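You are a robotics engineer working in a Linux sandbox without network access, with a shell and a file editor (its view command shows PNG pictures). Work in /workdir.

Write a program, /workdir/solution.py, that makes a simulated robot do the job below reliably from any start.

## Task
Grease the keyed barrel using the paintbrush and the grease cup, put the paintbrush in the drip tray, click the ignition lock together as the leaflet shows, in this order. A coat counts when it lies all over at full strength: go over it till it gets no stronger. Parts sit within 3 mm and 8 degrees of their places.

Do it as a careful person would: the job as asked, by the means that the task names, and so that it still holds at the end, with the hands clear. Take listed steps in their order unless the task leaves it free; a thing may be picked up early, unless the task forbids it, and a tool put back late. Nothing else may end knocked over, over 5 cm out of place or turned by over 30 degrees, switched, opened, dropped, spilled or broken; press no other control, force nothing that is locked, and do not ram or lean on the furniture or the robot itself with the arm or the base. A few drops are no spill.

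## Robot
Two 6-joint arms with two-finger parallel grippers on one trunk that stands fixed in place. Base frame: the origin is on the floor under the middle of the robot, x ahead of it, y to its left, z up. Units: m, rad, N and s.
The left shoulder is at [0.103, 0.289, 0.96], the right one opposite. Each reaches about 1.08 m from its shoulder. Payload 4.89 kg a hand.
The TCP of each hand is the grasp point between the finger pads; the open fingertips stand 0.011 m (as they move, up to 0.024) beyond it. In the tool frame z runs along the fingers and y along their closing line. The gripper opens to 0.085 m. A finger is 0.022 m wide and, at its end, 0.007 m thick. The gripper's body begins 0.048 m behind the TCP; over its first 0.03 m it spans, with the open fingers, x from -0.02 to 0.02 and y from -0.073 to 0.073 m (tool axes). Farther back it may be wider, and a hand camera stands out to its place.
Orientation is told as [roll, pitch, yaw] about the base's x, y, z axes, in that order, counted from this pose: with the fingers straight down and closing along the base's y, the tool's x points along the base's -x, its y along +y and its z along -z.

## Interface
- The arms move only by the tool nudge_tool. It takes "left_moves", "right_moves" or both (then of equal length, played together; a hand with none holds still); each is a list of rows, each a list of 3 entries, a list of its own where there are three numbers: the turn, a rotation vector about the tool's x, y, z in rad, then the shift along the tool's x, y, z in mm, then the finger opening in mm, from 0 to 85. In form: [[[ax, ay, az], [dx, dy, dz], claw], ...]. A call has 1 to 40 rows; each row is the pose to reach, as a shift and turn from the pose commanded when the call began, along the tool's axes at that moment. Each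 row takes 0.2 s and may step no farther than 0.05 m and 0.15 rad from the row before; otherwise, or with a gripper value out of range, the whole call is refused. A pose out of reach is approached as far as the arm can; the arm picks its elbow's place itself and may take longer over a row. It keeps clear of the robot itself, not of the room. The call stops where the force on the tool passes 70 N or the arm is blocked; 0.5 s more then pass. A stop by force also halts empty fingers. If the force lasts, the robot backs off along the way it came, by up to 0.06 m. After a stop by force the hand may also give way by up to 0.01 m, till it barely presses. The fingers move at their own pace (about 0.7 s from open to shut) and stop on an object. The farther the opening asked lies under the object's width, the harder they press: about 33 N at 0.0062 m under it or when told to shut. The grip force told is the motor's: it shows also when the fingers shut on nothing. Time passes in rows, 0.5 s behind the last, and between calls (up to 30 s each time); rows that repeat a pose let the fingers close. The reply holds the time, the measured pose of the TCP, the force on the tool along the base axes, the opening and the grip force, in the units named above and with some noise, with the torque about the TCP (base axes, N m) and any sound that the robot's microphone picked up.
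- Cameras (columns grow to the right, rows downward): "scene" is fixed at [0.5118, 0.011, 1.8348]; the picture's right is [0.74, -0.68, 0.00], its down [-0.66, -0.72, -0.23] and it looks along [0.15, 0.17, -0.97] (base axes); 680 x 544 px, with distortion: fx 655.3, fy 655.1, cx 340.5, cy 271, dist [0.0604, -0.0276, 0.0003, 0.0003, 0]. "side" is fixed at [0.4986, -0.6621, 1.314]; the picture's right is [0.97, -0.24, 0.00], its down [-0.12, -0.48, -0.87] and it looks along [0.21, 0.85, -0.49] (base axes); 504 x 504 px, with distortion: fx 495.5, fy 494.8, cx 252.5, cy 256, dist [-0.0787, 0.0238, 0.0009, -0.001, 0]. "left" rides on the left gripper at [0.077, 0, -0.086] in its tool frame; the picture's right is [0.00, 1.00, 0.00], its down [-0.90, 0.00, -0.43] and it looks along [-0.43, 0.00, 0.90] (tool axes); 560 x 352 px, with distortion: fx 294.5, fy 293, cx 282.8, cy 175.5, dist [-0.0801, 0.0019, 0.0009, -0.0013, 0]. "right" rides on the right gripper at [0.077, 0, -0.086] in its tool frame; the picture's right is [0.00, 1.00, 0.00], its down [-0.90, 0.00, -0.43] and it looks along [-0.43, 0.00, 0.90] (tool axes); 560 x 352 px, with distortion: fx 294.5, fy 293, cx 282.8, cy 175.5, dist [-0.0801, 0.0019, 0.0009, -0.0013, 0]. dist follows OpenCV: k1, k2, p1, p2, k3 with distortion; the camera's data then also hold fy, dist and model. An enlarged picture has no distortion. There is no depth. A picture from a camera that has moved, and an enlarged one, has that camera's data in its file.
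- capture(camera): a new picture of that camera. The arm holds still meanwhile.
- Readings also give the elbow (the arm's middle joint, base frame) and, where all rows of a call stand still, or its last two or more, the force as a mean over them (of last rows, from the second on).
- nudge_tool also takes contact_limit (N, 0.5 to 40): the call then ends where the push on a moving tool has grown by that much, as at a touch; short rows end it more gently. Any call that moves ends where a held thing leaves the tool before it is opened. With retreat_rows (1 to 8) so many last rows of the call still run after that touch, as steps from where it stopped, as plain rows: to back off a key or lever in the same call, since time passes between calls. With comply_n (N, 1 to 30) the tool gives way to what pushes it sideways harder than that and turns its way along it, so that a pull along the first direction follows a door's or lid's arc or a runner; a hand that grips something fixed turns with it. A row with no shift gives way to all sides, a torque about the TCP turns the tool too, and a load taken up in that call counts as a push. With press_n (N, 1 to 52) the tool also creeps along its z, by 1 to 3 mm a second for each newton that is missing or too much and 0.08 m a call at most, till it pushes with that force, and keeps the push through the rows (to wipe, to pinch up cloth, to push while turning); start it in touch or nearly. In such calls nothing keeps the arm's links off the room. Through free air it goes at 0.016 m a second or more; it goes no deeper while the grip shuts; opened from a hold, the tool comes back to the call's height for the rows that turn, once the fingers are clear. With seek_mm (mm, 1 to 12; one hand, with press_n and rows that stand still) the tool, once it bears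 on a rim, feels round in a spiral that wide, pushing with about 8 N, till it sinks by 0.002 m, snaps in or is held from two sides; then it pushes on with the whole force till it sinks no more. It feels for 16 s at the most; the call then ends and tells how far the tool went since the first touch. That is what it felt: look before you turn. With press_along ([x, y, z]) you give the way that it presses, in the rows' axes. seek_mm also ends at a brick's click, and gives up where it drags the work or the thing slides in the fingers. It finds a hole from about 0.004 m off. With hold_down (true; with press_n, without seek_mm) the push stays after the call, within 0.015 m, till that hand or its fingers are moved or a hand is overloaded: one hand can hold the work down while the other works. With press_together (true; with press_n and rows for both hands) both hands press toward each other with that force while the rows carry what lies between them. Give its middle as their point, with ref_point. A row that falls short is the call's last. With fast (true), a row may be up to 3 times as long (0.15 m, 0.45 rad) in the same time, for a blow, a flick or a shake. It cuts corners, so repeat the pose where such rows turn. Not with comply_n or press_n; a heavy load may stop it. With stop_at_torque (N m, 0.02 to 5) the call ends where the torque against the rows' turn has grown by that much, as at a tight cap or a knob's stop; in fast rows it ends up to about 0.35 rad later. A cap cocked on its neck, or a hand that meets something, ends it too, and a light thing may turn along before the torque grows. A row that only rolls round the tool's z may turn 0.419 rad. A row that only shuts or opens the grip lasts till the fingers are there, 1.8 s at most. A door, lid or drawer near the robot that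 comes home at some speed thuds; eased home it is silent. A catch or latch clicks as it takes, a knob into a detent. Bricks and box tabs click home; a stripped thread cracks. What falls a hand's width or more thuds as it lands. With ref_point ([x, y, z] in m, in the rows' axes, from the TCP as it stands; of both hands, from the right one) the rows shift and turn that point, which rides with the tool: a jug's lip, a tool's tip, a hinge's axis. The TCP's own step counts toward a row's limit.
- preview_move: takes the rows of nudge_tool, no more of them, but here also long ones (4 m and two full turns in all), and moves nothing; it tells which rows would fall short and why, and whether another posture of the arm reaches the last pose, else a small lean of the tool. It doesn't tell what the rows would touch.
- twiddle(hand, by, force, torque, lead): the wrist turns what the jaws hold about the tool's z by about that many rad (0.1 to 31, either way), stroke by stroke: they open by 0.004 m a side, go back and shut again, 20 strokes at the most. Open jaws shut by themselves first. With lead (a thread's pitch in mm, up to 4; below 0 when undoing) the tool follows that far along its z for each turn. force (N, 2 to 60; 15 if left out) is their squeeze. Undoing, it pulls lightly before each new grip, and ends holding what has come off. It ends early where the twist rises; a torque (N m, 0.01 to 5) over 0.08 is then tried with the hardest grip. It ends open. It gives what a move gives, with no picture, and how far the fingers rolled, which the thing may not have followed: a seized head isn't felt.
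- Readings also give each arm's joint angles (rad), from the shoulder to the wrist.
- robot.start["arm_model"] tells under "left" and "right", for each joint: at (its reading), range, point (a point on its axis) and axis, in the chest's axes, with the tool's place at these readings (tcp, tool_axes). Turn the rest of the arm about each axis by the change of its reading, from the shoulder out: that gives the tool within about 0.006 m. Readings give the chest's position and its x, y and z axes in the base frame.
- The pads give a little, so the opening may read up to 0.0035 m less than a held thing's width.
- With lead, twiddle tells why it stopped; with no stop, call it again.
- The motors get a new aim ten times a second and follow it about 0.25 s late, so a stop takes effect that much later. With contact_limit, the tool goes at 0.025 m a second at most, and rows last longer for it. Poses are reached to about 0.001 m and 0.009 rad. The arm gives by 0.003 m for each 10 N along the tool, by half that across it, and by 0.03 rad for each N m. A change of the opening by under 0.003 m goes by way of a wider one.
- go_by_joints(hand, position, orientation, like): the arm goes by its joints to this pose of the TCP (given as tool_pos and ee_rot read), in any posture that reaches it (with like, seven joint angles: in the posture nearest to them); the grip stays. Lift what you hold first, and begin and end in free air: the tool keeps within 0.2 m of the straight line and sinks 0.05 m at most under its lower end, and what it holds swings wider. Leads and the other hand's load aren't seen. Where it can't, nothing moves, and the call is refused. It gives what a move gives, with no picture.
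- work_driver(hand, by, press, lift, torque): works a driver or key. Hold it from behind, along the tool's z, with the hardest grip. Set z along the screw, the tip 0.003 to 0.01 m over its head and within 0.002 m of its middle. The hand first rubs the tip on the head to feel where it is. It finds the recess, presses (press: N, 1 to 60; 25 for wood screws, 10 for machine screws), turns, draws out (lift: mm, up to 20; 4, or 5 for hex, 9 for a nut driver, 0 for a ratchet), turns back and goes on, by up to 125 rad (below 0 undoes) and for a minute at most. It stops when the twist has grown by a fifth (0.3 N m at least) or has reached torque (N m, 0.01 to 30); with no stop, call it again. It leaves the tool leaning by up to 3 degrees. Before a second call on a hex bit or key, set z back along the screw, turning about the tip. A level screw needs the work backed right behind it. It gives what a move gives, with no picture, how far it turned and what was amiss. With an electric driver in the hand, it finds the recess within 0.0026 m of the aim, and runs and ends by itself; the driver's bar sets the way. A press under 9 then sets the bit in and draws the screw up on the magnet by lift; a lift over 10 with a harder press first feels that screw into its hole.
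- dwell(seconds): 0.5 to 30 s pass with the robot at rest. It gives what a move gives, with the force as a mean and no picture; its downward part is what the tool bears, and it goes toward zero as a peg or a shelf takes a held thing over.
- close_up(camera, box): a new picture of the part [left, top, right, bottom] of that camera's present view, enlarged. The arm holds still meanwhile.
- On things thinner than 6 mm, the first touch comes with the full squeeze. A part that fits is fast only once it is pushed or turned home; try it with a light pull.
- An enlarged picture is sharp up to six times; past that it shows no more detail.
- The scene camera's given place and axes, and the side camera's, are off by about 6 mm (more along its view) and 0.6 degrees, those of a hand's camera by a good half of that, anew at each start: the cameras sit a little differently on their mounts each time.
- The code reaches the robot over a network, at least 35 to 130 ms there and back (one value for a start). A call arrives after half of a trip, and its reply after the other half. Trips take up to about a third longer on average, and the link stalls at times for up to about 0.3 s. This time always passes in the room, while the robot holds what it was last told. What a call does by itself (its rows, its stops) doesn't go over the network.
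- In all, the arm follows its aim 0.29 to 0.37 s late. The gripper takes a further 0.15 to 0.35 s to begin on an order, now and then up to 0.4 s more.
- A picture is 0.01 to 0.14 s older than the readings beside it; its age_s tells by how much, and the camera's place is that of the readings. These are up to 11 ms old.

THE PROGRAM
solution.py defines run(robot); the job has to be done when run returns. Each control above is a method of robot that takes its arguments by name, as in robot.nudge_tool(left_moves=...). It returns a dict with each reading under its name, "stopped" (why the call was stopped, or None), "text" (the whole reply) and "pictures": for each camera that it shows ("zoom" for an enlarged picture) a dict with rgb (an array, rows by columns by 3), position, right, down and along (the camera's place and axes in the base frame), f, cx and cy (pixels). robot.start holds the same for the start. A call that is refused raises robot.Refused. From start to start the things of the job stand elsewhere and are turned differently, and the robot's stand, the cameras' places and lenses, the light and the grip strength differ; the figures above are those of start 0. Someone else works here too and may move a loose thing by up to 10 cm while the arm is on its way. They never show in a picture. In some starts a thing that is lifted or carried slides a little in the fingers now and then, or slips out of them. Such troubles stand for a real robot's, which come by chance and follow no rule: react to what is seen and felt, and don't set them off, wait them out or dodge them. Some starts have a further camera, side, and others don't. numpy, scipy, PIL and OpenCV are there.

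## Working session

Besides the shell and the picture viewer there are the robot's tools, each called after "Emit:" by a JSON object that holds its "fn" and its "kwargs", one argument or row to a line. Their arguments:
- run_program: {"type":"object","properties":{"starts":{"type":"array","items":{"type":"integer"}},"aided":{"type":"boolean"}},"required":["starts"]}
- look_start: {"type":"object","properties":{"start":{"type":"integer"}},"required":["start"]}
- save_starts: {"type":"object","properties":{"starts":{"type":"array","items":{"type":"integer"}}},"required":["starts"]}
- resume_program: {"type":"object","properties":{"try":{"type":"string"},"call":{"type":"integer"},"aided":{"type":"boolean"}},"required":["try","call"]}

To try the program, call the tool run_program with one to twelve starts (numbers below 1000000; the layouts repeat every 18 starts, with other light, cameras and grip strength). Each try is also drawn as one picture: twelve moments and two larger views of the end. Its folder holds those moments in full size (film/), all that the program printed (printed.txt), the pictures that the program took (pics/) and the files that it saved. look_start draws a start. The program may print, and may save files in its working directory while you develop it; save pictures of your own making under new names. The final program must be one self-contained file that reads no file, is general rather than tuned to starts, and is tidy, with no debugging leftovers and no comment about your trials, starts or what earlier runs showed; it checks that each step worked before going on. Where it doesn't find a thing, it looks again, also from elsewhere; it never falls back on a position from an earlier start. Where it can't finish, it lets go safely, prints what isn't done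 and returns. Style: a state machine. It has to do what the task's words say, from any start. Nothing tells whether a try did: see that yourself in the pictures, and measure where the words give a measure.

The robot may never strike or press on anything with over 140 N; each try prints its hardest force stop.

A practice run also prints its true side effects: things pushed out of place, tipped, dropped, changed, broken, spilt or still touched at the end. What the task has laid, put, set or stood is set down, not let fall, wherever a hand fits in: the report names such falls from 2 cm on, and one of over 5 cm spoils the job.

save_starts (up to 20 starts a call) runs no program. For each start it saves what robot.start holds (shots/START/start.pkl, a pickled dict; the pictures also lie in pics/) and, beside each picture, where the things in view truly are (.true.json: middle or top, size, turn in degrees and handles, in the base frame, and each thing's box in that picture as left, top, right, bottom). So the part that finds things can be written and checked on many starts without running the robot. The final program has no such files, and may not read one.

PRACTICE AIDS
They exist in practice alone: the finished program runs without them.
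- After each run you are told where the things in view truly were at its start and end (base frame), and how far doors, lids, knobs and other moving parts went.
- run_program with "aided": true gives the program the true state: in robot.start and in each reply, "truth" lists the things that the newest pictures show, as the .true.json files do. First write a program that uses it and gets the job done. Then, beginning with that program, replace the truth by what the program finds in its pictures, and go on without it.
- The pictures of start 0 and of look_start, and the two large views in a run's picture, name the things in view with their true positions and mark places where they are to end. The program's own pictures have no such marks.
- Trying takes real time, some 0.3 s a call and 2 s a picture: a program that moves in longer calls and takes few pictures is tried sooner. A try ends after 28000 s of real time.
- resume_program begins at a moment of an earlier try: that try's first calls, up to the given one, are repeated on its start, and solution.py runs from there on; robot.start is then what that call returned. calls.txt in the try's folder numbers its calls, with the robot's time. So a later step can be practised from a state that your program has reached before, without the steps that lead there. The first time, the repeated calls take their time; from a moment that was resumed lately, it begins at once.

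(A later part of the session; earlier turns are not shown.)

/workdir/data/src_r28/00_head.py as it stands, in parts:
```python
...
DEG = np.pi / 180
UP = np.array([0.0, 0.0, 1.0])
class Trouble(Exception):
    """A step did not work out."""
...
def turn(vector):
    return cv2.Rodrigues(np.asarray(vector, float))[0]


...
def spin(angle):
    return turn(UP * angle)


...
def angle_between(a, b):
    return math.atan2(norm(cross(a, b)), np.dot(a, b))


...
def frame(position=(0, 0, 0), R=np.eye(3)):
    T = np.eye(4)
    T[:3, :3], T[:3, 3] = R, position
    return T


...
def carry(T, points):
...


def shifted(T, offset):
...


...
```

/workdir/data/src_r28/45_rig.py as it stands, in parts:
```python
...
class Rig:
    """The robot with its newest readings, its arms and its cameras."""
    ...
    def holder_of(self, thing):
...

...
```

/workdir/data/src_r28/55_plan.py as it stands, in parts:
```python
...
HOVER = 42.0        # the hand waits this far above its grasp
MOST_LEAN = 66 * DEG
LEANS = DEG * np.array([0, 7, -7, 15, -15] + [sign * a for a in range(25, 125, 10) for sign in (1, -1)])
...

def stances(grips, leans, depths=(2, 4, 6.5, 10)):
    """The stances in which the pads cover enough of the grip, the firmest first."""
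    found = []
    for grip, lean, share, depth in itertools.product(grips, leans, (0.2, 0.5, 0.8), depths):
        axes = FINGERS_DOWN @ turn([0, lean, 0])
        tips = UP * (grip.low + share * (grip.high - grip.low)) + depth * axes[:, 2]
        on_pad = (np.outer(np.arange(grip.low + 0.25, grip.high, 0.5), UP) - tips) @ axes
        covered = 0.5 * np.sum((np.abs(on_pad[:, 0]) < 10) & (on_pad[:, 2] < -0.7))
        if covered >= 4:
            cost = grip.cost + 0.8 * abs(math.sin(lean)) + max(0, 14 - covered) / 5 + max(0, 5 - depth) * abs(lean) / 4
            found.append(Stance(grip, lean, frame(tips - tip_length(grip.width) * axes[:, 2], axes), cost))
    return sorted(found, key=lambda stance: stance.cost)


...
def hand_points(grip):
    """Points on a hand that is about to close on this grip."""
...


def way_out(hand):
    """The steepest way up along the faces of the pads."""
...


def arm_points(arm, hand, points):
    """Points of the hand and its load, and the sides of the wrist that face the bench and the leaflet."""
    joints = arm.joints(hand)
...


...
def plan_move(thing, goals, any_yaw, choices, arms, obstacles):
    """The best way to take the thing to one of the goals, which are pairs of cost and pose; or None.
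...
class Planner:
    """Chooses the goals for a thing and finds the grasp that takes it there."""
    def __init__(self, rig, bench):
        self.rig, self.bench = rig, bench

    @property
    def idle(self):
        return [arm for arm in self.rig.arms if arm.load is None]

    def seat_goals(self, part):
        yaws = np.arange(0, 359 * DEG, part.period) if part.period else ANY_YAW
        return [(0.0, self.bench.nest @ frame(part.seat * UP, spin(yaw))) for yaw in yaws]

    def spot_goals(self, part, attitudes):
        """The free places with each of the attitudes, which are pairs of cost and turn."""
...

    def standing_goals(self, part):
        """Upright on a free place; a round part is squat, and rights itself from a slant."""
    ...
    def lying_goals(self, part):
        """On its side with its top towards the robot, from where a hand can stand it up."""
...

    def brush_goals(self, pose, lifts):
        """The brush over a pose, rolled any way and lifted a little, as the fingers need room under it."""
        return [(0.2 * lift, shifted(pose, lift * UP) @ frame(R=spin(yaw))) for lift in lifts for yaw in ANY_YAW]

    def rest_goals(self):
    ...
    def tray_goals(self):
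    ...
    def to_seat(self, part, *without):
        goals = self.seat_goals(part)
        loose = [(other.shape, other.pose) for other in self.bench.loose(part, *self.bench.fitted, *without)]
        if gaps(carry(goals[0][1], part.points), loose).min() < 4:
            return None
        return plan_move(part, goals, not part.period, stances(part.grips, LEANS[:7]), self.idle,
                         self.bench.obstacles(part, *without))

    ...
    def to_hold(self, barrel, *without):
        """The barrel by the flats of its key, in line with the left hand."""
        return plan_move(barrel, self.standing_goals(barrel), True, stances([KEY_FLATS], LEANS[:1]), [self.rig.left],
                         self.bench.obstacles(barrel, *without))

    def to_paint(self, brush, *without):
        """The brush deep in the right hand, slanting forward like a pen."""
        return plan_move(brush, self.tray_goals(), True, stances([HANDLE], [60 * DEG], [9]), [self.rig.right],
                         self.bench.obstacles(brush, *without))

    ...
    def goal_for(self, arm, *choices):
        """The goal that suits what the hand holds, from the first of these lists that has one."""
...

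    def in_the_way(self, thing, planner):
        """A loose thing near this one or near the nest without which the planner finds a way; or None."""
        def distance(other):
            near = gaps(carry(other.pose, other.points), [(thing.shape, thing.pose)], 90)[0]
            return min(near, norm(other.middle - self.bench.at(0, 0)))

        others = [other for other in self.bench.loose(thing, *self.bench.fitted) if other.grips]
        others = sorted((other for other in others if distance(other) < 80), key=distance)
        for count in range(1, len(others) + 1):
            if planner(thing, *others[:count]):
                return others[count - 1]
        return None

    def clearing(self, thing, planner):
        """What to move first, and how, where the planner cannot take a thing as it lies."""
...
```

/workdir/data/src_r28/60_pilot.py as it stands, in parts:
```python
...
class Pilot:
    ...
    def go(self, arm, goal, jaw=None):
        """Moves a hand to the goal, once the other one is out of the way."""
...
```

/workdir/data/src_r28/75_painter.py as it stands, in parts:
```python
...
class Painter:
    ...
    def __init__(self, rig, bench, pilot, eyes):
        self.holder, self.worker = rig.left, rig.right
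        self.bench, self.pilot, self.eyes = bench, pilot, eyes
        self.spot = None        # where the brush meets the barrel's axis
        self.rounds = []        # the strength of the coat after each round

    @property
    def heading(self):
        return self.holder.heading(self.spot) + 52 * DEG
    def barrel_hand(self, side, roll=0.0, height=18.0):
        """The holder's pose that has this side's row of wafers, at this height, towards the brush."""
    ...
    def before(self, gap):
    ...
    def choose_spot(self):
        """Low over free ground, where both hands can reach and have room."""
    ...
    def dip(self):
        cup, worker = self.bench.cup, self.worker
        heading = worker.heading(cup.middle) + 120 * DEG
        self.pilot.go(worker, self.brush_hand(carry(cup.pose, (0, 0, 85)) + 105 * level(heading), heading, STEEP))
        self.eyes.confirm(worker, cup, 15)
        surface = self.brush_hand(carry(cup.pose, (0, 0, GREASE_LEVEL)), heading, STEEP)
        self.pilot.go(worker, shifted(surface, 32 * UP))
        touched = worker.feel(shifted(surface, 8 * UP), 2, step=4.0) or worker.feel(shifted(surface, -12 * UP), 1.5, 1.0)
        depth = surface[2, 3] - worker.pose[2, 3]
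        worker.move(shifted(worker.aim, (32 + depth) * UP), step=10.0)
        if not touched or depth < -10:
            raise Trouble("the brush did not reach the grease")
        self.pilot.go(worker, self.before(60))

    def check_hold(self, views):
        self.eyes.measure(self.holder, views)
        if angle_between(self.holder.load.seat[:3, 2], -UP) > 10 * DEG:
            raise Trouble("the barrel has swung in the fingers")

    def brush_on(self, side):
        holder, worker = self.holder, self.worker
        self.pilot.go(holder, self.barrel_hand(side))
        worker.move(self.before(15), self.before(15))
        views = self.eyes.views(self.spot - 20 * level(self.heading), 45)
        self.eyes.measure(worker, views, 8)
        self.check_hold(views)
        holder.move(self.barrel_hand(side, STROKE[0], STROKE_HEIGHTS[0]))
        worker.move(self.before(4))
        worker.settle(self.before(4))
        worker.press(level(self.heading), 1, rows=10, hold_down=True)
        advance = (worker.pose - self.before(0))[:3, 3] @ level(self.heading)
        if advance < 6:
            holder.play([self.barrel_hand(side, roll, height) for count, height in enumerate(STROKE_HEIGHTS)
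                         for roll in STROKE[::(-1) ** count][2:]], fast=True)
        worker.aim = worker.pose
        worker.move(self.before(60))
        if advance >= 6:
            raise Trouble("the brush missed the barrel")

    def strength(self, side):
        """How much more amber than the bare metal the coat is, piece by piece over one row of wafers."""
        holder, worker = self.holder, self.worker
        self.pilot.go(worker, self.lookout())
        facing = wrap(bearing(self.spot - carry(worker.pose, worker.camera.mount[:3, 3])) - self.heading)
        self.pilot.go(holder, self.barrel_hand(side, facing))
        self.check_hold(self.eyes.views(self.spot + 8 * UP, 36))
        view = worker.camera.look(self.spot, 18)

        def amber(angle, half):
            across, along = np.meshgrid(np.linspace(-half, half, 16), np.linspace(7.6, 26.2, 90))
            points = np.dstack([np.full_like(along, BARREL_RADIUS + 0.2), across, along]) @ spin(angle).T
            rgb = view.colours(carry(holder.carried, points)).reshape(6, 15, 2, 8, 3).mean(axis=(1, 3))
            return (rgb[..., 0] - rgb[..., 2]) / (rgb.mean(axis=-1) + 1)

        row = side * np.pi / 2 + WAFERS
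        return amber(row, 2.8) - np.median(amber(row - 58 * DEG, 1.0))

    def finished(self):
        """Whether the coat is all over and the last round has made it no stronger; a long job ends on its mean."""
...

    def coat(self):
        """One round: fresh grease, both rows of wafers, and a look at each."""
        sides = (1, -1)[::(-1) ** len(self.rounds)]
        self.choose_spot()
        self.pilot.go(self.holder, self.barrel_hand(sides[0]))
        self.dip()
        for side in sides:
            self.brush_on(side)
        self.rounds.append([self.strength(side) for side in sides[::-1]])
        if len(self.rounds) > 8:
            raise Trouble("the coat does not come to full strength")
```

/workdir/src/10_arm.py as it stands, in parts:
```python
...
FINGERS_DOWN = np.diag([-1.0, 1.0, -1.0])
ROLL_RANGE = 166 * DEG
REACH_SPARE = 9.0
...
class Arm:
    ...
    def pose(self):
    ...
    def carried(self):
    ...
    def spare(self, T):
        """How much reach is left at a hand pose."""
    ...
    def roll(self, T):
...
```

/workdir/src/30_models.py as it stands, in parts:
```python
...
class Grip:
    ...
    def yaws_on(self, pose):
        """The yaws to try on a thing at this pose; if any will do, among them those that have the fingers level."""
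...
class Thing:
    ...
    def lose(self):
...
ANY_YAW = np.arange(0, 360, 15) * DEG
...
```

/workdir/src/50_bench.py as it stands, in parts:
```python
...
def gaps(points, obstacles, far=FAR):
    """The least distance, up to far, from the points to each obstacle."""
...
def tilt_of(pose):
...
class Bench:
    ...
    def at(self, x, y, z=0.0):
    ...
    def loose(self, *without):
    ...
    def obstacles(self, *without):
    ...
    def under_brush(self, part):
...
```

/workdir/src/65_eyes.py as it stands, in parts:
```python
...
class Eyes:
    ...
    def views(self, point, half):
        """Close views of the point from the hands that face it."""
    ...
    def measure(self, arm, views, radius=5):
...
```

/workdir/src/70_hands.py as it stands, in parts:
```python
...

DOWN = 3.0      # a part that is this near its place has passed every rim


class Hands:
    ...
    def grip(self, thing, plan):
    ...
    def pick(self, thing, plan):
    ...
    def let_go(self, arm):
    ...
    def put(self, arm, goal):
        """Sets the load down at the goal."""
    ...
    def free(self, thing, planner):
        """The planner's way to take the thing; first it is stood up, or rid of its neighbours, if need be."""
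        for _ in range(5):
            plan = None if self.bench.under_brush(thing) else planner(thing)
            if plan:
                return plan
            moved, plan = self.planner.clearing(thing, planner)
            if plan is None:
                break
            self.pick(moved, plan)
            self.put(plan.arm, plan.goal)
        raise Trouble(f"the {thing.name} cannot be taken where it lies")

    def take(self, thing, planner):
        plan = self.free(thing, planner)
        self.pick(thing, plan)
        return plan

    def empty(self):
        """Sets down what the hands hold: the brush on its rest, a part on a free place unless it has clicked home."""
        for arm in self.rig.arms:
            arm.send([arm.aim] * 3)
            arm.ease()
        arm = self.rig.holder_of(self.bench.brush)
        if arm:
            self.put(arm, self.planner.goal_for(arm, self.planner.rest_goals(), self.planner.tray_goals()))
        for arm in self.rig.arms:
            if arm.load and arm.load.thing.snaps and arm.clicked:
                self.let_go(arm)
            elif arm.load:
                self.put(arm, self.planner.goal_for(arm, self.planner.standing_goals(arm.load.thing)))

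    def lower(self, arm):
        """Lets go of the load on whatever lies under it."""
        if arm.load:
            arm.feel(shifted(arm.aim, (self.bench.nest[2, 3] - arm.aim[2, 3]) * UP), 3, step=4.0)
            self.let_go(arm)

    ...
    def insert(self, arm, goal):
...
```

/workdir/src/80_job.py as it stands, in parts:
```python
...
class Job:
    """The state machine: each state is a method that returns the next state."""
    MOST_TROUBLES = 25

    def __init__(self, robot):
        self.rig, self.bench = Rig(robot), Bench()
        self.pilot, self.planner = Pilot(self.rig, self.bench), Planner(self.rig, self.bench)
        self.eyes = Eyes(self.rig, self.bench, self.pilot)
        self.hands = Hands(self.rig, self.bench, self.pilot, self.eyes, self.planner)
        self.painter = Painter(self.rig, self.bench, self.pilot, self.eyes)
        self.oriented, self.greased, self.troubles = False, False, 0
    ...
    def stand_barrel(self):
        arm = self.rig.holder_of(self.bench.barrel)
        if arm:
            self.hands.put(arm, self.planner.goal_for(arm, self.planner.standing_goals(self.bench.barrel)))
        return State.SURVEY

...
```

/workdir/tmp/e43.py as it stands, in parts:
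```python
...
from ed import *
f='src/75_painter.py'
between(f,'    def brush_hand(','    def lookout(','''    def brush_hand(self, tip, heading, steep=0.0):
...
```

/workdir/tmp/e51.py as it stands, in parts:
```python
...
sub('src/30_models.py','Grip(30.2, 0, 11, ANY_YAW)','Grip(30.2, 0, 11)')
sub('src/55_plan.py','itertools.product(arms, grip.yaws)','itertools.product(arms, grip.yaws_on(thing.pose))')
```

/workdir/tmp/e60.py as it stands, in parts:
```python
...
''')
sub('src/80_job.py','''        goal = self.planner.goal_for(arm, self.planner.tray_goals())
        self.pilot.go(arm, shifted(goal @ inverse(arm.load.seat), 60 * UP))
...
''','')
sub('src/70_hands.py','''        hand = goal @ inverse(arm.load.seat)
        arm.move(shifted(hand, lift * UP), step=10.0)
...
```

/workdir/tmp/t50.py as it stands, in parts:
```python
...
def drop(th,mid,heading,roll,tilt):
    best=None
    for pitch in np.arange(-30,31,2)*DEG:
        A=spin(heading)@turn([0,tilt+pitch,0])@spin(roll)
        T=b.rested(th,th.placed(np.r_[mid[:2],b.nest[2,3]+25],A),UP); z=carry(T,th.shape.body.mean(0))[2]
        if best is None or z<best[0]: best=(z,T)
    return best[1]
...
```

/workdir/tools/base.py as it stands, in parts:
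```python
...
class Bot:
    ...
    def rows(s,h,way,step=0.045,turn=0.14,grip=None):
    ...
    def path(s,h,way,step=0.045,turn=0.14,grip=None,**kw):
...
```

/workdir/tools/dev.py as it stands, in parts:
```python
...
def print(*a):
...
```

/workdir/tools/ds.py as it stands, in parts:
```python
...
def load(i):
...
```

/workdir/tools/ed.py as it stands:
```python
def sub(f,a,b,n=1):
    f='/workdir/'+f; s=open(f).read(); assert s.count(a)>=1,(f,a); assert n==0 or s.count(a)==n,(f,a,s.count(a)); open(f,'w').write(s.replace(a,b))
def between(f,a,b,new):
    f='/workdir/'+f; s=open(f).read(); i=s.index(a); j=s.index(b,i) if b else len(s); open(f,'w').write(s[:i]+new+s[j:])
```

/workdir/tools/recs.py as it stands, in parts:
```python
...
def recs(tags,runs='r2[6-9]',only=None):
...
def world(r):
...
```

```bash
cd /workdir; export OMP_NUM_THREADS=1; cat > tmp/t57.py <<'E'
exec(open('/workdir/tools/recs.py').read())
class Rb:
    def __init__(s,st): s.start=st
d=pickle.load(open('data/d2.pkl','rb')); rig=Rig(Rb(d['start']))
r=[r for n,r in recs(['over'],runs='r28',only=['r28/20']) if r['n']==257][0]
r['tag']='xxxxring'; b,E,th=world(r); P=Planner(rig,b)
print(th.name,th.pose,b.nest[:3,3],[ (t.name,(t.middle-b.nest[:3,3]).round()) for t in b.things])
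obs=b.obstacles(th); names=['table','nest','socket','boards','backdrop','next']+[t.name for t in b.loose(th)]
from collections import Counter
C=Counter(); rows=[]
for st in stances(th.grips,LEANS):
    for arm,yaw in itertools.product(rig.arms,st.grip.yaws_on(th.pose)):
        hand=th.pose@frame(R=spin(yaw))@st.pose
        if -hand[2,2]<math.cos(MOST_LEAN): C['lean']+=1; continue
        hover=shifted(hand,HOVER*way_out(hand)); spare=min(arm.spare(hand),arm.spare(hover))
        if spare<REACH_SPARE: C['reach'+arm.side]+=1; continue
        if abs(arm.roll(hand))>ROLL_RANGE-10*DEG: C['roll']+=1; continue
        g=gaps(arm_points(arm,hand,hand_points(st.grip)),obs)
        rows.append((g.min(),names[g.argmin()],arm.side,round(st.lean/DEG),round(st.cost,1),round(yaw/DEG),round(angle_between(hand[:3,2],-UP)/DEG),round(spare),g[:6].round(1)))
        C[names[g.argmin()] if g.min()<.8 else 'ok']+=1
print(C)
for x in sorted(rows,key=lambda x:-x[0])[:15]: print(x)
E
python3 tmp/t57.py
```

```text
detent ring [[ -0.4   0.8  -0.5 865.4]
 [ -0.9  -0.5   0.  218.6]
 [ -0.2   0.4   0.9 745.3]
 [  0.    0.    0.    1. ]] [815.9 -67.1 739.9] [('grease cup', array([  -8., -169.,   26.])), ('drip tray', array([120., -54.,   6.])), ('paintbrush', array([120., -54.,   7.])), ('switch base', array([-7.,  1., 22.])), ('contact rotor', array([-0.,  0., 33.])), ('detent ring', array([ 48., 286.,   9.])), ('ignition housing', array([  6., 192.,  29.])), ('face cap', array([-150.,  -98.,   12.])), ('keyed barrel', array([-124.,  115.,   29.]))]
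Counter({'lean': 6356, 'reachright': 3134, 'table': 2889, 'reachleft': 726, 'roll': 541, 'boards': 221, 'next': 5})
(np.float64(0.7384176254272461), 'boards', 'right', 25, np.float64(2.2), 296, 53, 13, array([ 0.8, 12. , 12. ,  0.7, 12. , 12. ]))
(np.float64(0.7019023895263672), 'boards', 'left', 7, np.float64(1.9), 116, 21, 185, array([ 4.2, 12. , 12. ,  0.7, 12. , 12. ]))
(np.float64(0.4736900329589844), 'boards', 'left', 0, np.float64(1.8), 461, 28, 210, array([ 0.9, 12. , 12. ,  0.5, 12. , 12. ]))
(np.float64(0.45009708404541016), 'boards', 'left', 7, np.float64(1.9), 116, 21, 185, array([ 4. , 12. , 12. ,  0.5, 12. , 12. ]))
(np.float64(0.43482208251953125), 'boards', 'left', 0, np.float64(1.8), 116, 28, 210, array([ 3.2, 12. , 12. ,  0.4, 12. , 12. ]))
(np.float64(0.33431053161621094), 'boards', 'left', 0, np.float64(1.8), 131, 28, 210, array([ 0.9, 12. , 12. ,  0.3, 12. , 12. ]))
(np.float64(0.24700164794921875), 'boards', 'left', 0, np.float64(1.7), 116, 28, 209, array([ 2.9, 12. , 12. ,  0.2, 12. , 12. ]))
(np.float64(0.225616455078125), 'boards', 'left', -15, np.float64(2.1), 116, 43, 243, array([ 1.5, 12. , 12. ,  0.2, 12. , 12. ]))
(np.float64(0.18691730499267578), 'boards', 'left', 0, np.float64(1.7), 461, 28, 209, array([ 0.5, 12. , 12. ,  0.2, 12. , 11.9]))
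(np.float64(0.18413734436035156), 'boards', 'left', 7, np.float64(1.9), 461, 21, 184, array([ 1.8, 12. , 12. ,  0.2, 12. , 11.9]))
(np.float64(0.058341026306152344), 'boards', 'left', 15, np.float64(2.1), 116, 13, 153, array([ 5.5, 12. , 12. ,  0.1, 12. , 12. ]))
(np.float64(0.0388946533203125), 'boards', 'left', -7, np.float64(1.9), 116, 35, 228, array([ 1.9, 12. , 12. ,  0. , 12. , 12. ]))
(np.float64(0.01860809326171875), 'boards', 'left', -7, np.float64(1.9), 116, 35, 228, array([ 2.4, 12. , 12. ,  0. , 12. , 12. ]))
(np.float64(-0.014955795370042324), 'table', 'left', -7, np.float64(1.9), 131, 35, 226, array([-0. , 12. , 12. ,  0.6, 12. , 12. ]))
(np.float64(-0.018819332122802734), 'boards', 'left', 0, np.float64(1.7), 131, 28, 209, array([ 0.5, 12. , 12. , -0. , 12. , 12. ]))
```

```bash
cd /workdir; export OMP_NUM_THREADS=1; cat > tmp/e62.py <<'E'
import sys; sys.path.insert(0,'/workdir/tools')
from ed import *
f='src/55_plan.py'
sub(f,'''        self.rig, self.bench = rig, bench

    @property
    def idle(self):
        return [arm for arm in self.rig.arms if arm.load is None]
''','''        self.rig, self.bench = rig, bench
        self.slack = 0.0        # in a tight place, the fingers may be stopped this much short of their grasp

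    @property
    def idle(self):
        return [arm for arm in self.rig.arms if arm.load is None]

    def obstacles(self, *without):
        return [(shape, shifted(pose, -self.slack * UP)) for shape, pose in self.bench.obstacles(*without)]
''')
sub(f,'self.bench.obstacles(part, *without)','self.obstacles(part, *without)',2)
sub(f,'self.bench.obstacles(barrel, *without)','self.obstacles(barrel, *without)')
sub(f,'self.bench.obstacles(brush, *without)','self.obstacles(brush, *without)',2)
f='src/70_hands.py'
between(f,'''        for _ in range(5):
            plan = None if self.bench.under_brush''','''    def take(self''','''        self.planner.slack = 0.0
        for _ in range(7):
            plan = None if self.bench.under_brush(thing) else planner(thing)
            if plan:
                return plan
            moved, plan = self.planner.clearing(thing, planner)
            if plan:
                self.pick(moved, plan)
                self.put(plan.arm, plan.goal)
            elif self.planner.slack == MOST_SLACK:
                break
            self.planner.slack = 0.0 if plan else self.planner.slack + MOST_SLACK / 2
        thing.lose()
        raise Trouble(f"the {thing.name} cannot be taken where it lies")

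''')
sub(f,'''DOWN = 3.0      # a part that is this near its place has passed every rim
''','''DOWN = 3.0      # a part that is this near its place has passed every rim
MOST_SLACK = 2.0
''')
f='src/75_painter.py'
sub(f,'''        self.rounds = []        # the strength of the coat after each round
''','''        self.rounds = []        # the strength of the coat after each round
        self.dipped = False     # whether the brush has had fresh grease for this round
        self.brushed = False    # whether both rows of wafers have been gone over in this round
''')
sub(f,'''            raise Trouble("the brush did not reach the grease")
        self.pilot.go(worker, self.before(60))

    def check_hold(self, views):
        self.eyes.measure(self.holder, views)
        if angle_between(self.holder.load.seat[:3, 2], -UP) > 10 * DEG:
            raise Trouble("the barrel has swung in the fingers")
''','''            raise Trouble("the brush did not reach the grease")
        self.dipped = True

    def check_hold(self, arm, views, radius=5):
        self.eyes.measure(arm, views, radius)
        if arm.load.swung > 10 * DEG:
            raise Trouble(f"the {arm.load.thing.name} has swung in the fingers")
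''')
sub(f,'''        self.eyes.measure(worker, views, 8)
        self.check_hold(views)
''','''        self.check_hold(worker, views, 8)
        self.check_hold(holder, views)
''')
sub(f,'self.check_hold(self.eyes.views(self.spot + 8 * UP, 36))','self.check_hold(holder, self.eyes.views(self.spot + 8 * UP, 36))')
between(f,'    def coat(self):',None,'''    def coat(self):
        """One round, or what is left of it: fresh grease, both rows of wafers, and a look at each."""
        sides = (1, -1)[::(-1) ** len(self.rounds)]
        self.choose_spot()
        self.pilot.go(self.holder, self.barrel_hand(sides[0]))
        if not self.dipped:
            self.dip()
        if not self.brushed:
            self.pilot.go(self.worker, self.before(60))
            for side in sides:
                self.brush_on(side)
            self.brushed = True
        self.rounds.append([self.strength(side) for side in sides[::-1]])
        self.dipped = self.brushed = False
        if len(self.rounds) > 8 and not self.finished():
            raise Trouble("the coat does not come to full strength")

''')
sub('src/80_job.py','MOST_TROUBLES = 25','MOST_TROUBLES = 40')
E
python3 tmp/e62.py; tools/build.sh tools/dev.py; cat >> tmp/t57.py <<'E'
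for P.slack in (0,1,2):
    t0=time.time(); p=P.to_seat(th); print(P.slack,p and (p.arm.side,p.cost),time.time()-t0)
E
python3 tmp/t57.py | tail -3
```

```text
0 None 4.669989347457886
1 ('left', np.float64(6.341724224901002)) 4.862546443939209
2 ('left', np.float64(4.931798398181933)) 6.147831678390503
```

```bash
cd /workdir; export OMP_NUM_THREADS=1; cat > tmp/e63.py <<'E'
import sys; sys.path.insert(0,'/workdir/tools')
from ed import *
f='src/55_plan.py'
sub(f,'''def stances(grips, leans, depths=(2, 4, 6.5, 10)):
    """The stances in which the pads cover enough of the grip, the firmest first."""
    found = []
    for grip, lean, share, depth in itertools.product(grips, leans, (0.2, 0.5, 0.8), depths):
        axes = FINGERS_DOWN @ turn([0, lean, 0])
        tips = UP * (grip.low + share * (grip.high - grip.low)) + depth * axes[:, 2]
''','''def stances(grips, leans, depths=(2, 4, 6.5, 10), aside=0.0):
    """The stances in which the pads, their middle or a strip aside of it, cover enough of the grip; firmest first."""
    found = []
    for grip, lean, share, depth in itertools.product(grips, leans, (0.2, 0.5, 0.8), depths):
        axes = FINGERS_DOWN @ turn([0, lean, 0])
        tips = UP * (grip.low + share * (grip.high - grip.low)) + axes @ (aside * np.sign(axes[2, 0]), 0, depth)
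''')
sub(f,'''        choices, obstacles = stances(part.grips, LEANS), self.obstacles(part, *without)
        plan = plan_move(part, self.standing_goals(part), True, choices, self.idle, obstacles)
        if plan is None and tilt_of(part.pose) > 50 * DEG:
            plan = plan_move(part, self.lying_goals(part), False, choices, self.idle, obstacles)
        return plan
''','''        obstacles, ways = self.obstacles(part, *without), [(self.standing_goals(part), True)]
        ways += [(self.lying_goals(part), False)] if tilt_of(part.pose) > 50 * DEG else []
        sides = (0, 7) if part.shape.high[2] < 15 else (0,)
        plans = (plan_move(part, goals, any_yaw, stances(part.grips, LEANS, aside=aside), self.idle, obstacles)
                 for goals, any_yaw in ways for aside in sides)
        return next(filter(None, plans), None)
''')
E
python3 tmp/e63.py; (timeout 550 python3 tmp/t50.py 2 inv 1 0 2 8 12 > tmp/o1.txt 2>&1 & timeout 550 python3 tmp/t50.py 4 inv 1 0 2 8 12 > tmp/o2.txt 2>&1; wait); cat tmp/o1.txt tmp/o2.txt
```

```text
 0.0 [ 18. 102.  12.] h-33 t180 [ring NONE]  11s
 2.0 [ 7. 90. 12.] h-130 t180 [ring NONE]  11s
 8.0 [31. 40. 14.] h10 t180 [ring NONE]  14s
12.0 [13. 38. 19.] h-107 t160 [ring l c5.3 w28 a115 z3 s45 g90] l c4.8 w28 a7 z2 s53 g0 17s
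 0.0 [-44.  20.  15.] h-131 t180 [ cap NONE]  15s
 2.0 [-62. -46.  10.] h-130 t166 [ cap r c8.3 w30 a115 z3 s52 g90] [ cap l c3.0 w30 a35 z2 s55 g22] r c2.6 w30 a0 z5 s0 g0 32s
 8.0 [ -5. -44.  15.] h62 t180 [ cap NONE]  14s
12.0 [-13. 112.  14.] h130 t180 [ cap NONE]  7s
```

```bash
cd /workdir; export OMP_NUM_THREADS=1; cat > tmp/t58.py <<'E'
exec(open('/workdir/tools/recs.py').read())
class Rb:
    def __init__(s,st): s.start=st
d=pickle.load(open('data/d2.pkl','rb')); rig=Rig(Rb(d['start']))
r=[r for n,r in recs(['over'],runs='r28',only=['r28/20']) if r['n']==257][0]
r['tag']='xxxxring'; b,E,th=world(r); P=Planner(rig,b)
th.pose=frame(b.at(-100,260,8),turn([np.pi,0,0]))
obs=b.obstacles(th)
for aside in (0,7,8.5):
  for st in stances(th.grips,LEANS,aside=aside):
    if abs(st.lean)<110*DEG: continue
    hand=th.pose@st.pose
    pts=carry(hand,hand_points(st.grip)); k=pts[:,2].argmin()
    print(aside,round(st.lean/DEG),f'{st.cost:.1f}',f'low {pts[k,2]-b.nest[2,3]:.1f}',hand_points(st.grip)[k])
E
python3 tmp/t58.py
```

```text
0 115 1.9 low -36.6 [ 96.7 -16.  -88.6]
0 115 1.9 low -38.1 [ 96.7 -16.  -88.6]
0 115 1.9 low -39.0 [ 96.7 -16.  -88.6]
0 115 1.9 low -40.5 [ 96.7 -16.  -88.6]
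0 115 1.9 low -41.4 [ 96.7 -16.  -88.6]
0 115 1.9 low -42.9 [ 96.7 -16.  -88.6]
0 -115 1.9 low -5.6 [-10.4  21.   23. ]
0 -115 1.9 low -7.0 [-10.4  21.   23. ]
0 -115 1.9 low -8.0 [-10.4  21.   23. ]
0 -115 1.9 low -9.4 [-10.4  21.   23. ]
0 -115 1.9 low -10.4 [-10.4  21.   23. ]
0 -115 1.9 low -11.8 [-10.4  21.   23. ]
0 115 2.4 low -35.6 [ 96.7 -16.  -88.6]
0 115 2.4 low -38.0 [ 96.7 -16.  -88.6]
0 115 2.4 low -40.4 [ 96.7 -16.  -88.6]
0 -115 2.4 low -4.5 [-10.4  21.   23. ]
0 -115 2.4 low -6.9 [-10.4  21.   23. ]
0 -115 2.4 low -9.3 [-10.4  21.   23. ]
0 115 3.4 low -39.5 [ 96.7 -16.  -88.6]
0 -115 3.4 low -8.5 [-10.4  21.   23. ]
0 115 3.6 low -37.1 [ 96.7 -16.  -88.6]
0 -115 3.6 low -6.1 [-10.4  21.   23. ]
0 115 4.1 low -34.7 [ 96.7 -16.  -88.6]
0 -115 4.1 low -3.7 [-10.4  21.   23. ]
7 115 1.9 low -43.0 [ 96.7 -16.  -88.6]
7 115 1.9 low -44.4 [ 96.7 -16.  -88.6]
7 -115 1.9 low -11.9 [-10.4  21.   23. ]
7 -115 1.9 low -13.4 [-10.4  21.   23. ]
7 115 2.0 low -45.4 [ 96.7 -16.  -88.6]
7 115 2.0 low -46.8 [ 96.7 -16.  -88.6]
7 -115 2.0 low -14.3 [-10.4  21.   23. ]
7 -115 2.0 low -15.8 [-10.4  21.   23. ]
7 115 2.4 low -41.9 [ 96.7 -16.  -88.6]
7 -115 2.4 low -10.9 [-10.4  21.   23. ]
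7 115 2.5 low -47.8 [ 96.7 -16.  -88.6]
7 115 2.5 low -49.2 [ 96.7 -16.  -88.6]
7 -115 2.5 low -16.7 [-10.4  21.   23. ]
7 -115 2.5 low -18.2 [-10.4  21.   23. ]
7 115 2.5 low -44.3 [ 96.7 -16.  -88.6]
7 -115 2.5 low -13.3 [-10.4  21.   23. ]
7 115 3.0 low -46.7 [ 96.7 -16.  -88.6]
7 -115 3.0 low -15.7 [-10.4  21.   23. ]
7 115 3.7 low -43.5 [ 96.7 -16.  -88.6]
7 -115 3.7 low -12.4 [-10.4  21.   23. ]
7 115 4.0 low -45.9 [ 96.7 -16.  -88.6]
7 -115 4.0 low -14.8 [-10.4  21.   23. ]
7 115 4.1 low -41.1 [ 96.7 -16.  -88.6]
7 -115 4.1 low -10.0 [-10.4  21.   23. ]
8.5 115 1.9 low -44.3 [ 96.7 -16.  -88.6]
8.5 115 1.9 low -45.8 [ 96.7 -16.  -88.6]
8.5 -115 1.9 low -13.3 [-10.4  21.   23. ]
8.5 -115 1.9 low -14.8 [-10.4  21.   23. ]
8.5 115 2.4 low -46.7 [ 96.7 -16.  -88.6]
8.5 115 2.4 low -48.2 [ 96.7 -16.  -88.6]
8.5 -115 2.4 low -15.7 [-10.4  21.   23. ]
8.5 -115 2.4 low -17.2 [-10.4  21.   23. ]
8.5 115 2.4 low -43.3 [ 96.7 -16.  -88.6]
8.5 -115 2.4 low -12.2 [-10.4  21.   23. ]
8.5 115 2.9 low -45.7 [ 96.7 -16.  -88.6]
8.5 -115 2.9 low -14.6 [-10.4  21.   23. ]
8.5 115 4.1 low -42.4 [ 96.7 -16.  -88.6]
8.5 115 4.1 low -44.8 [ 96.7 -16.  -88.6]
8.5 -115 4.1 low -11.4 [-10.4  21.   23. ]
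8.5 -115 4.1 low -13.8 [-10.4  21.   23. ]
```

```bash
cd /workdir; export OMP_NUM_THREADS=1; cat > tmp/e64.py <<'E'
import sys; sys.path.insert(0,'/workdir/tools')
from ed import *
f='src/55_plan.py'
sub(f,'''        sides = (0, 7) if part.shape.high[2] < 15 else (0,)
        plans = (plan_move(part, goals, any_yaw, stances(part.grips, LEANS, aside=aside), self.idle, obstacles)
                 for goals, any_yaw in ways for aside in sides)
        return next(filter(None, plans), None)
''','''        leans, aside = (np.pi - LEANS, -7) if tilt_of(part.pose) > 125 * DEG else (LEANS, 7)
        choices = [stances(part.grips, leans), stances(part.grips, leans[5:], aside=aside)]
        plans = (plan_move(part, goals, any_yaw, choice, self.idle, obstacles)
                 for goals, any_yaw in ways for choice in choices)
        return next(filter(None, plans), None)
''')
sub(f,'''cost = grip.cost + 0.8 * abs(math.sin(lean)) + max(0, 14 - covered) / 5 + max(0, 5 - depth) * abs(lean) / 4''','''slant = abs(math.sin(lean))
            cost = grip.cost + 0.8 * slant + max(0, 14 - covered) / 5 + 0.35 * max(0, 5 - depth) * slant''')
E
python3 tmp/e64.py; (timeout 570 python3 tmp/t50.py 2 inv 1 0 2 8 12 14 > tmp/o1.txt 2>&1 & timeout 570 python3 tmp/t50.py 4 inv 1 0 2 8 12 14 > tmp/o2.txt 2>&1; wait); cat tmp/o1.txt tmp/o2.txt
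```

```text
 0.0 [ 18. 102.  12.] h-33 t180 [ring l c7.8 w28 a125 z-3 s55 g90] r c4.3 w28 a0 z2 s60 g0 40s
 2.0 [ 7. 90. 12.] h-130 t180 [ring l c7.7 w28 a125 z-3 s55 g90] r c6.2 w28 a7 z2 s53 g0 46s
 8.0 [31. 40. 14.] h10 t180 [ring l c7.4 w28 a125 z-3 s55 g90] l c4.5 w28 a0 z2 s60 g0 104s
12.0 [13. 38. 19.] h-107 t160 [ring l c5.0 w28 a125 z4 s35 g90] l c4.8 w28 a7 z2 s53 g0 48s
14.0 [107. 145.   4.] h106 t180 [ring l c8.4 w28 a115 z-4 s65 g90] l c4.4 w28 a0 z2 s60 g0 26s
 0.0 [-44.  20.  15.] h-131 t180 [ cap l c5.3 w30 a135 z4 s45 g90] [ cap l c3.0 w30 a35 z2 s55 g22] l c2.6 w30 a0 z5 s0 g0 59s
 2.0 [-62. -46.  10.] h-130 t166 [ cap l c6.1 w30 a135 z5 s33 g90] l c6.2 w30 a25 z5 s65 g0 40s
 8.0 [ -5. -44.  15.] h62 t180 [ cap l c6.0 w30 a145 z4 s35 g90] r c3.1 w30 a25 z-1 s65 g0 102s
12.0 [-13. 112.  14.] h130 t180 [ cap l c6.7 w30 a145 z4 s35 g90] l c5.0 w30 a25 z5 s65 g0 42s
14.0 [-30.  88.  14.] h106 t180 [ cap l c5.3 w30 a115 z-3 s65 g90] l c3.0 w30 a25 z-1 s65 g0 42s
```

```bash
cd /workdir; export OMP_NUM_THREADS=1; sed -i 's/for pitch in np.arange(-30,31,2)\*DEG:/for pitch in (np.arange(-30,31,2) if th.shape.high[2]>15 else np.arange(-6,7,2))*DEG:/' tmp/t50.py; (for a in "2 lie" "0 lie" "3 inv"; do echo $a; timeout 300 python3 tmp/t50.py $a 1 0 2 8 12; done > tmp/o1.txt 2>&1 & for a in "4 lie" "0 inv" "1 inv"; do echo $a; timeout 300 python3 tmp/t50.py $a 1 0 2 8 12; done > tmp/o2.txt 2>&1; wait); cat tmp/o1.txt tmp/o2.txt
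```

```text
2 lie
 0.0 [ 18. 102.  22.] h-33 t90 [ring l c5.7 w28 a65 z6 s25 g22] l c4.7 w28 a0 z2 s0 g0 16s
 2.0 [ 7. 90. 22.] h-130 t90 [ring r c4.1 w28 a45 z4 s45 g22] r c4.7 w28 a0 z2 s0 g0 20s
 8.0 [31. 40. 24.] h10 t90 [ring l c4.1 w28 a45 z4 s45 g22] r c4.7 w28 a0 z2 s0 g0 18s
12.0 [13. 38. 24.] h73 t90 [ring l c4.0 w28 a25 z-0 s65 g22] l c4.7 w28 a0 z2 s0 g0 16s
0 lie
 0.0 [-69. -42.  16.] h-34 t90 [base l c6.3 w32 a65 z25 s27 g0] r c0.9 w32 a0 z13 s0 g0 15s
 2.0 [-66.  95.  24.] h-130 t90 [base l c3.4 w32 a35 z18 s56 g0] r c1.0 w32 a0 z13 s0 g0 13s
 8.0 [-32.  46.  26.] h10 t90 [base l c4.7 w32 a35 z18 s56 g0] r c0.9 w32 a0 z13 s0 g0 13s
12.0 [-83. 104.  19.] h130 t112 [base l c2.2 w32 a115 z28 s11 g90] [base l c3.8 w32 a55 z18 s37 g0] l c0.8 w32 a0 z13 s0 g0 22s
3 inv
 0.0 [-4. 66. 29.] h-34 t180 [sing l c2.7 w39 a135 z20 s45 g90] [sing l c2.3 w24 a65 z28 s41 g0] l c0.1 w24 a0 z20 s0 g0 61s
 2.0 [-7. 57. 30.] h50 t150 [sing l c2.7 w39 a115 z8 s37 g90] [sing l c2.8 w24 a65 z28 s42 g0] r c0.1 w24 a0 z20 s0 g0 57s
 8.0 [-92. 179.  22.] h-170 t174 [sing l c2.6 w39 a145 z11 s31 g90] [sing l c2.3 w24 a65 z28 s41 g0] l c0.1 w24 a0 z20 s0 g0 56s
12.0 [33. 35. 30.] h130 t180 [sing l c2.9 w39 a125 z9 s55 g90] [sing l c2.0 w24 a65 z28 s41 g0] l c0.1 w24 a0 z20 s0 g0 42s
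4 lie
 0.0 [-44.  20.  25.] h-131 t92 [ cap l c3.5 w30 a65 z7 s40 g22] l c2.6 w30 a0 z5 s0 g0 24s
 2.0 [-62. -46.  15.] h-130 t90 [ cap l c4.1 w30 a75 z8 s21 g22] r c2.6 w30 a0 z5 s0 g0 16s
 8.0 [ -5. -44.  25.] h62 t90 [ cap l c4.6 w30 a85 z9 s5 g22] r c2.6 w30 a0 z5 s0 g0 22s
12.0 [-13. 112.  23.] h130 t90 l c3.0 w30 a25 z-1 s65 g0 1s
0 inv
 0.0 [-69. -42.  12.] h-34 t180 [base l c1.6 w32 a135 z10 s45 g90] l c4.6 w32 a25 z18 s66 g0 25s
 2.0 [-66.  95.  20.] h-130 t180 [base l c1.3 w32 a125 z9 s55 g90] r c4.7 w32 a25 z18 s66 g0 19s
 8.0 [-32.  46.  21.] h10 t180 [base l c1.9 w32 a125 z9 s55 g90] [sing l c0.0 w24 a0 z20 s0 g0] r c7.4 w32 a25 z18 s66 g0 25s
12.0 [-83. 104.  20.] h130 t180 [base l c2.1 w32 a145 z14 s35 g90] [base l c3.9 w32 a55 z18 s37 g0] l c1.0 w32 a0 z13 s0 g0 28s
1 inv
 0.0 [-47. 111.  17.] h-34 t180 [otor l c5.8 w22 a125 z6 s55 g90] [otor l c2.5 w22 a75 z14 s15 g22] l c2.8 w22 a0 z13 s0 g0 50s
 2.0 [29. 43. 19.] h-130 t180 [otor l c6.3 w22 a125 z6 s55 g90] [otor l c2.9 w22 a75 z14 s15 g22] r c2.8 w22 a0 z13 s0 g0 42s
 8.0 [-103.  121.    9.] h10 t180 [otor r c5.1 w22 a115 z7 s65 g90] [otor l c2.5 w22 a75 z14 s15 g22] r c2.8 w22 a0 z13 s0 g0 50s
12.0 [-96. -43.  17.] h-50 t150 [otor l c4.9 w22 a125 z11 s32 g90] [otor l c2.6 w22 a75 z14 s15 g22] l c2.8 w22 a0 z13 s0 g0 34s
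```

```bash
cd /workdir; export OMP_NUM_THREADS=1; cat > tmp/e65.py <<'E'
import sys; sys.path.insert(0,'/workdir/tools')
from ed import *
f='src/55_plan.py'
sub(f,'''    def brush_goals(self''','''    def held_goals(self, arm):
        """On a free place, tilted as the thing now is in the hand."""
        return self.spot_goals(arm.load.thing, [(0.0, spin(yaw) @ arm.carried[:3, :3]) for yaw in ANY_YAW[::2]])

    def brush_goals(self''')
sub(f,'''    def in_the_way(self''','''    def resting_place(self, arm):
        """Where to put what the hand holds out of the way."""
        if arm.load.thing is self.bench.brush:
            return self.goal_for(arm, self.rest_goals(), self.tray_goals())
        return self.goal_for(arm, self.standing_goals(arm.load.thing), self.held_goals(arm))

    def in_the_way(self''')
f='src/70_hands.py'
between(f,'''        arm = self.rig.holder_of(self.bench.brush)
        if arm:''','''    def lower(self''','''        for arm in filter(None, map(self.rig.holder_of, self.bench.things)):
            if arm.load.thing.snaps and arm.clicked:
                self.let_go(arm)
            else:
                self.put(arm, self.planner.resting_place(arm))

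''')
sub('src/80_job.py','self.planner.goal_for(arm, self.planner.standing_goals(self.bench.barrel))','self.planner.resting_place(arm)')
E
python3 tmp/e65.py; tools/build.sh tools/dev.py; (python3 tmp/t16.py 0 2 5 9 > tmp/o1.txt 2>&1 & python3 tmp/t16.py 3 6 11 12 > tmp/o2.txt 2>&1; wait); cat tmp/o1.txt tmp/o2.txt | cut -c1-220
```

```text
 0  | rrel l c0.1 w6 a0 z40 s0 g0 | rush r c4.3 w8 a60 z84 s30 g90 lift13 tip1 spot[-125.  130.    0.] | base r c0.9 w32 a0 z13 s1 g0 | otor l c2.8 w22 a0 z13 s0 g0 | ring l c5.1 w28 a0 z2 s1 g0 | sing l c0.1 w24 a0 z20 
 2  | rrel l c0.1 w6 a0 z40 s1 g0 | rush r c4.4 w8 a60 z100 s30 g90 lift13 tip1 spot[-125.  130.    0.] | base r c1.0 w32 a0 z13 s0 g0 | otor l c3.5 w22 a7 z13 s7 g0 | ring l c6.0 w28 a0 z2 s29 g0 | sing l c0.3 w24 a7 z2
 5  | rrel [stage rrel l c3.9 w14 a95 z19 s1 g90] [stage rrel l c5.4 w14 a65 z18 s25 g0] l c0.0 w6 a0 z40 s0 g0 | rush r c4.3 w8 a60 z84 s30 g90 lift13 tip1 spot[ 25. 205.   8.] | base r c1.0 w32 a0 z13 s1 g0 | otor [sta
 9  | rrel l c0.0 w6 a0 z40 s1 g0 | rush r c4.3 w8 a60 z84 s30 g90 lift13 tip1 spot[-35. 115.   8.] | base r c0.9 w32 a0 z13 s0 g0 | otor [stage otor r c7.9 w22 a75 z9 s22 g22] l c2.8 w22 a0 z13 s0 g0 | ring r c4.8 w28 a
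 3  | rrel l c0.0 w6 a0 z40 s0 g0 | rush r c4.7 w8 a60 z100 s30 g90 lift13 tip1 spot[-35. 130.   8.] | base l c0.9 w32 a0 z13 s1 g0 | otor [stage otor l c1.9 w22 a105 z6 s15 g90] [stage otor l c2.6 w22 a75 z14 s15 g22] l
 6  | rrel l c0.0 w6 a0 z40 s0 g0 | rush r c4.7 w8 a60 z84 s30 g90 lift16 tip1 spot[-125.  265.    0.] | base l c0.8 w32 a0 z13 s1 g0 | otor [stage otor l c2.6 w22 a105 z6 s15 g90] [stage otor l c2.6 w22 a75 z14 s15 g22]
11  | rrel [stage rrel l c4.1 w14 a85 z13 s4 g90] [stage rrel l c5.4 w14 a65 z18 s25 g0] l c0.0 w6 a0 z40 s0 g0 | rush r c4.3 w8 a60 z84 s30 g90 lift13 tip1 spot[ -5. 130.   8.] | base l c1.0 w32 a0 z13 s0 g0 | otor l c2
12  | rrel l c0.1 w6 a0 z40 s1 g0 | rush r c4.7 w8 a60 z84 s30 g90 lift16 tip1 spot[-35. 145.   8.] | base l c1.0 w32 a0 z13 s0 g0 | otor l c2.8 w22 a0 z13 s0 g0 | ring l c6.6 w28 a0 z2 s6 g0 | sing l c0.0 w24 a0 z20 s0 
```

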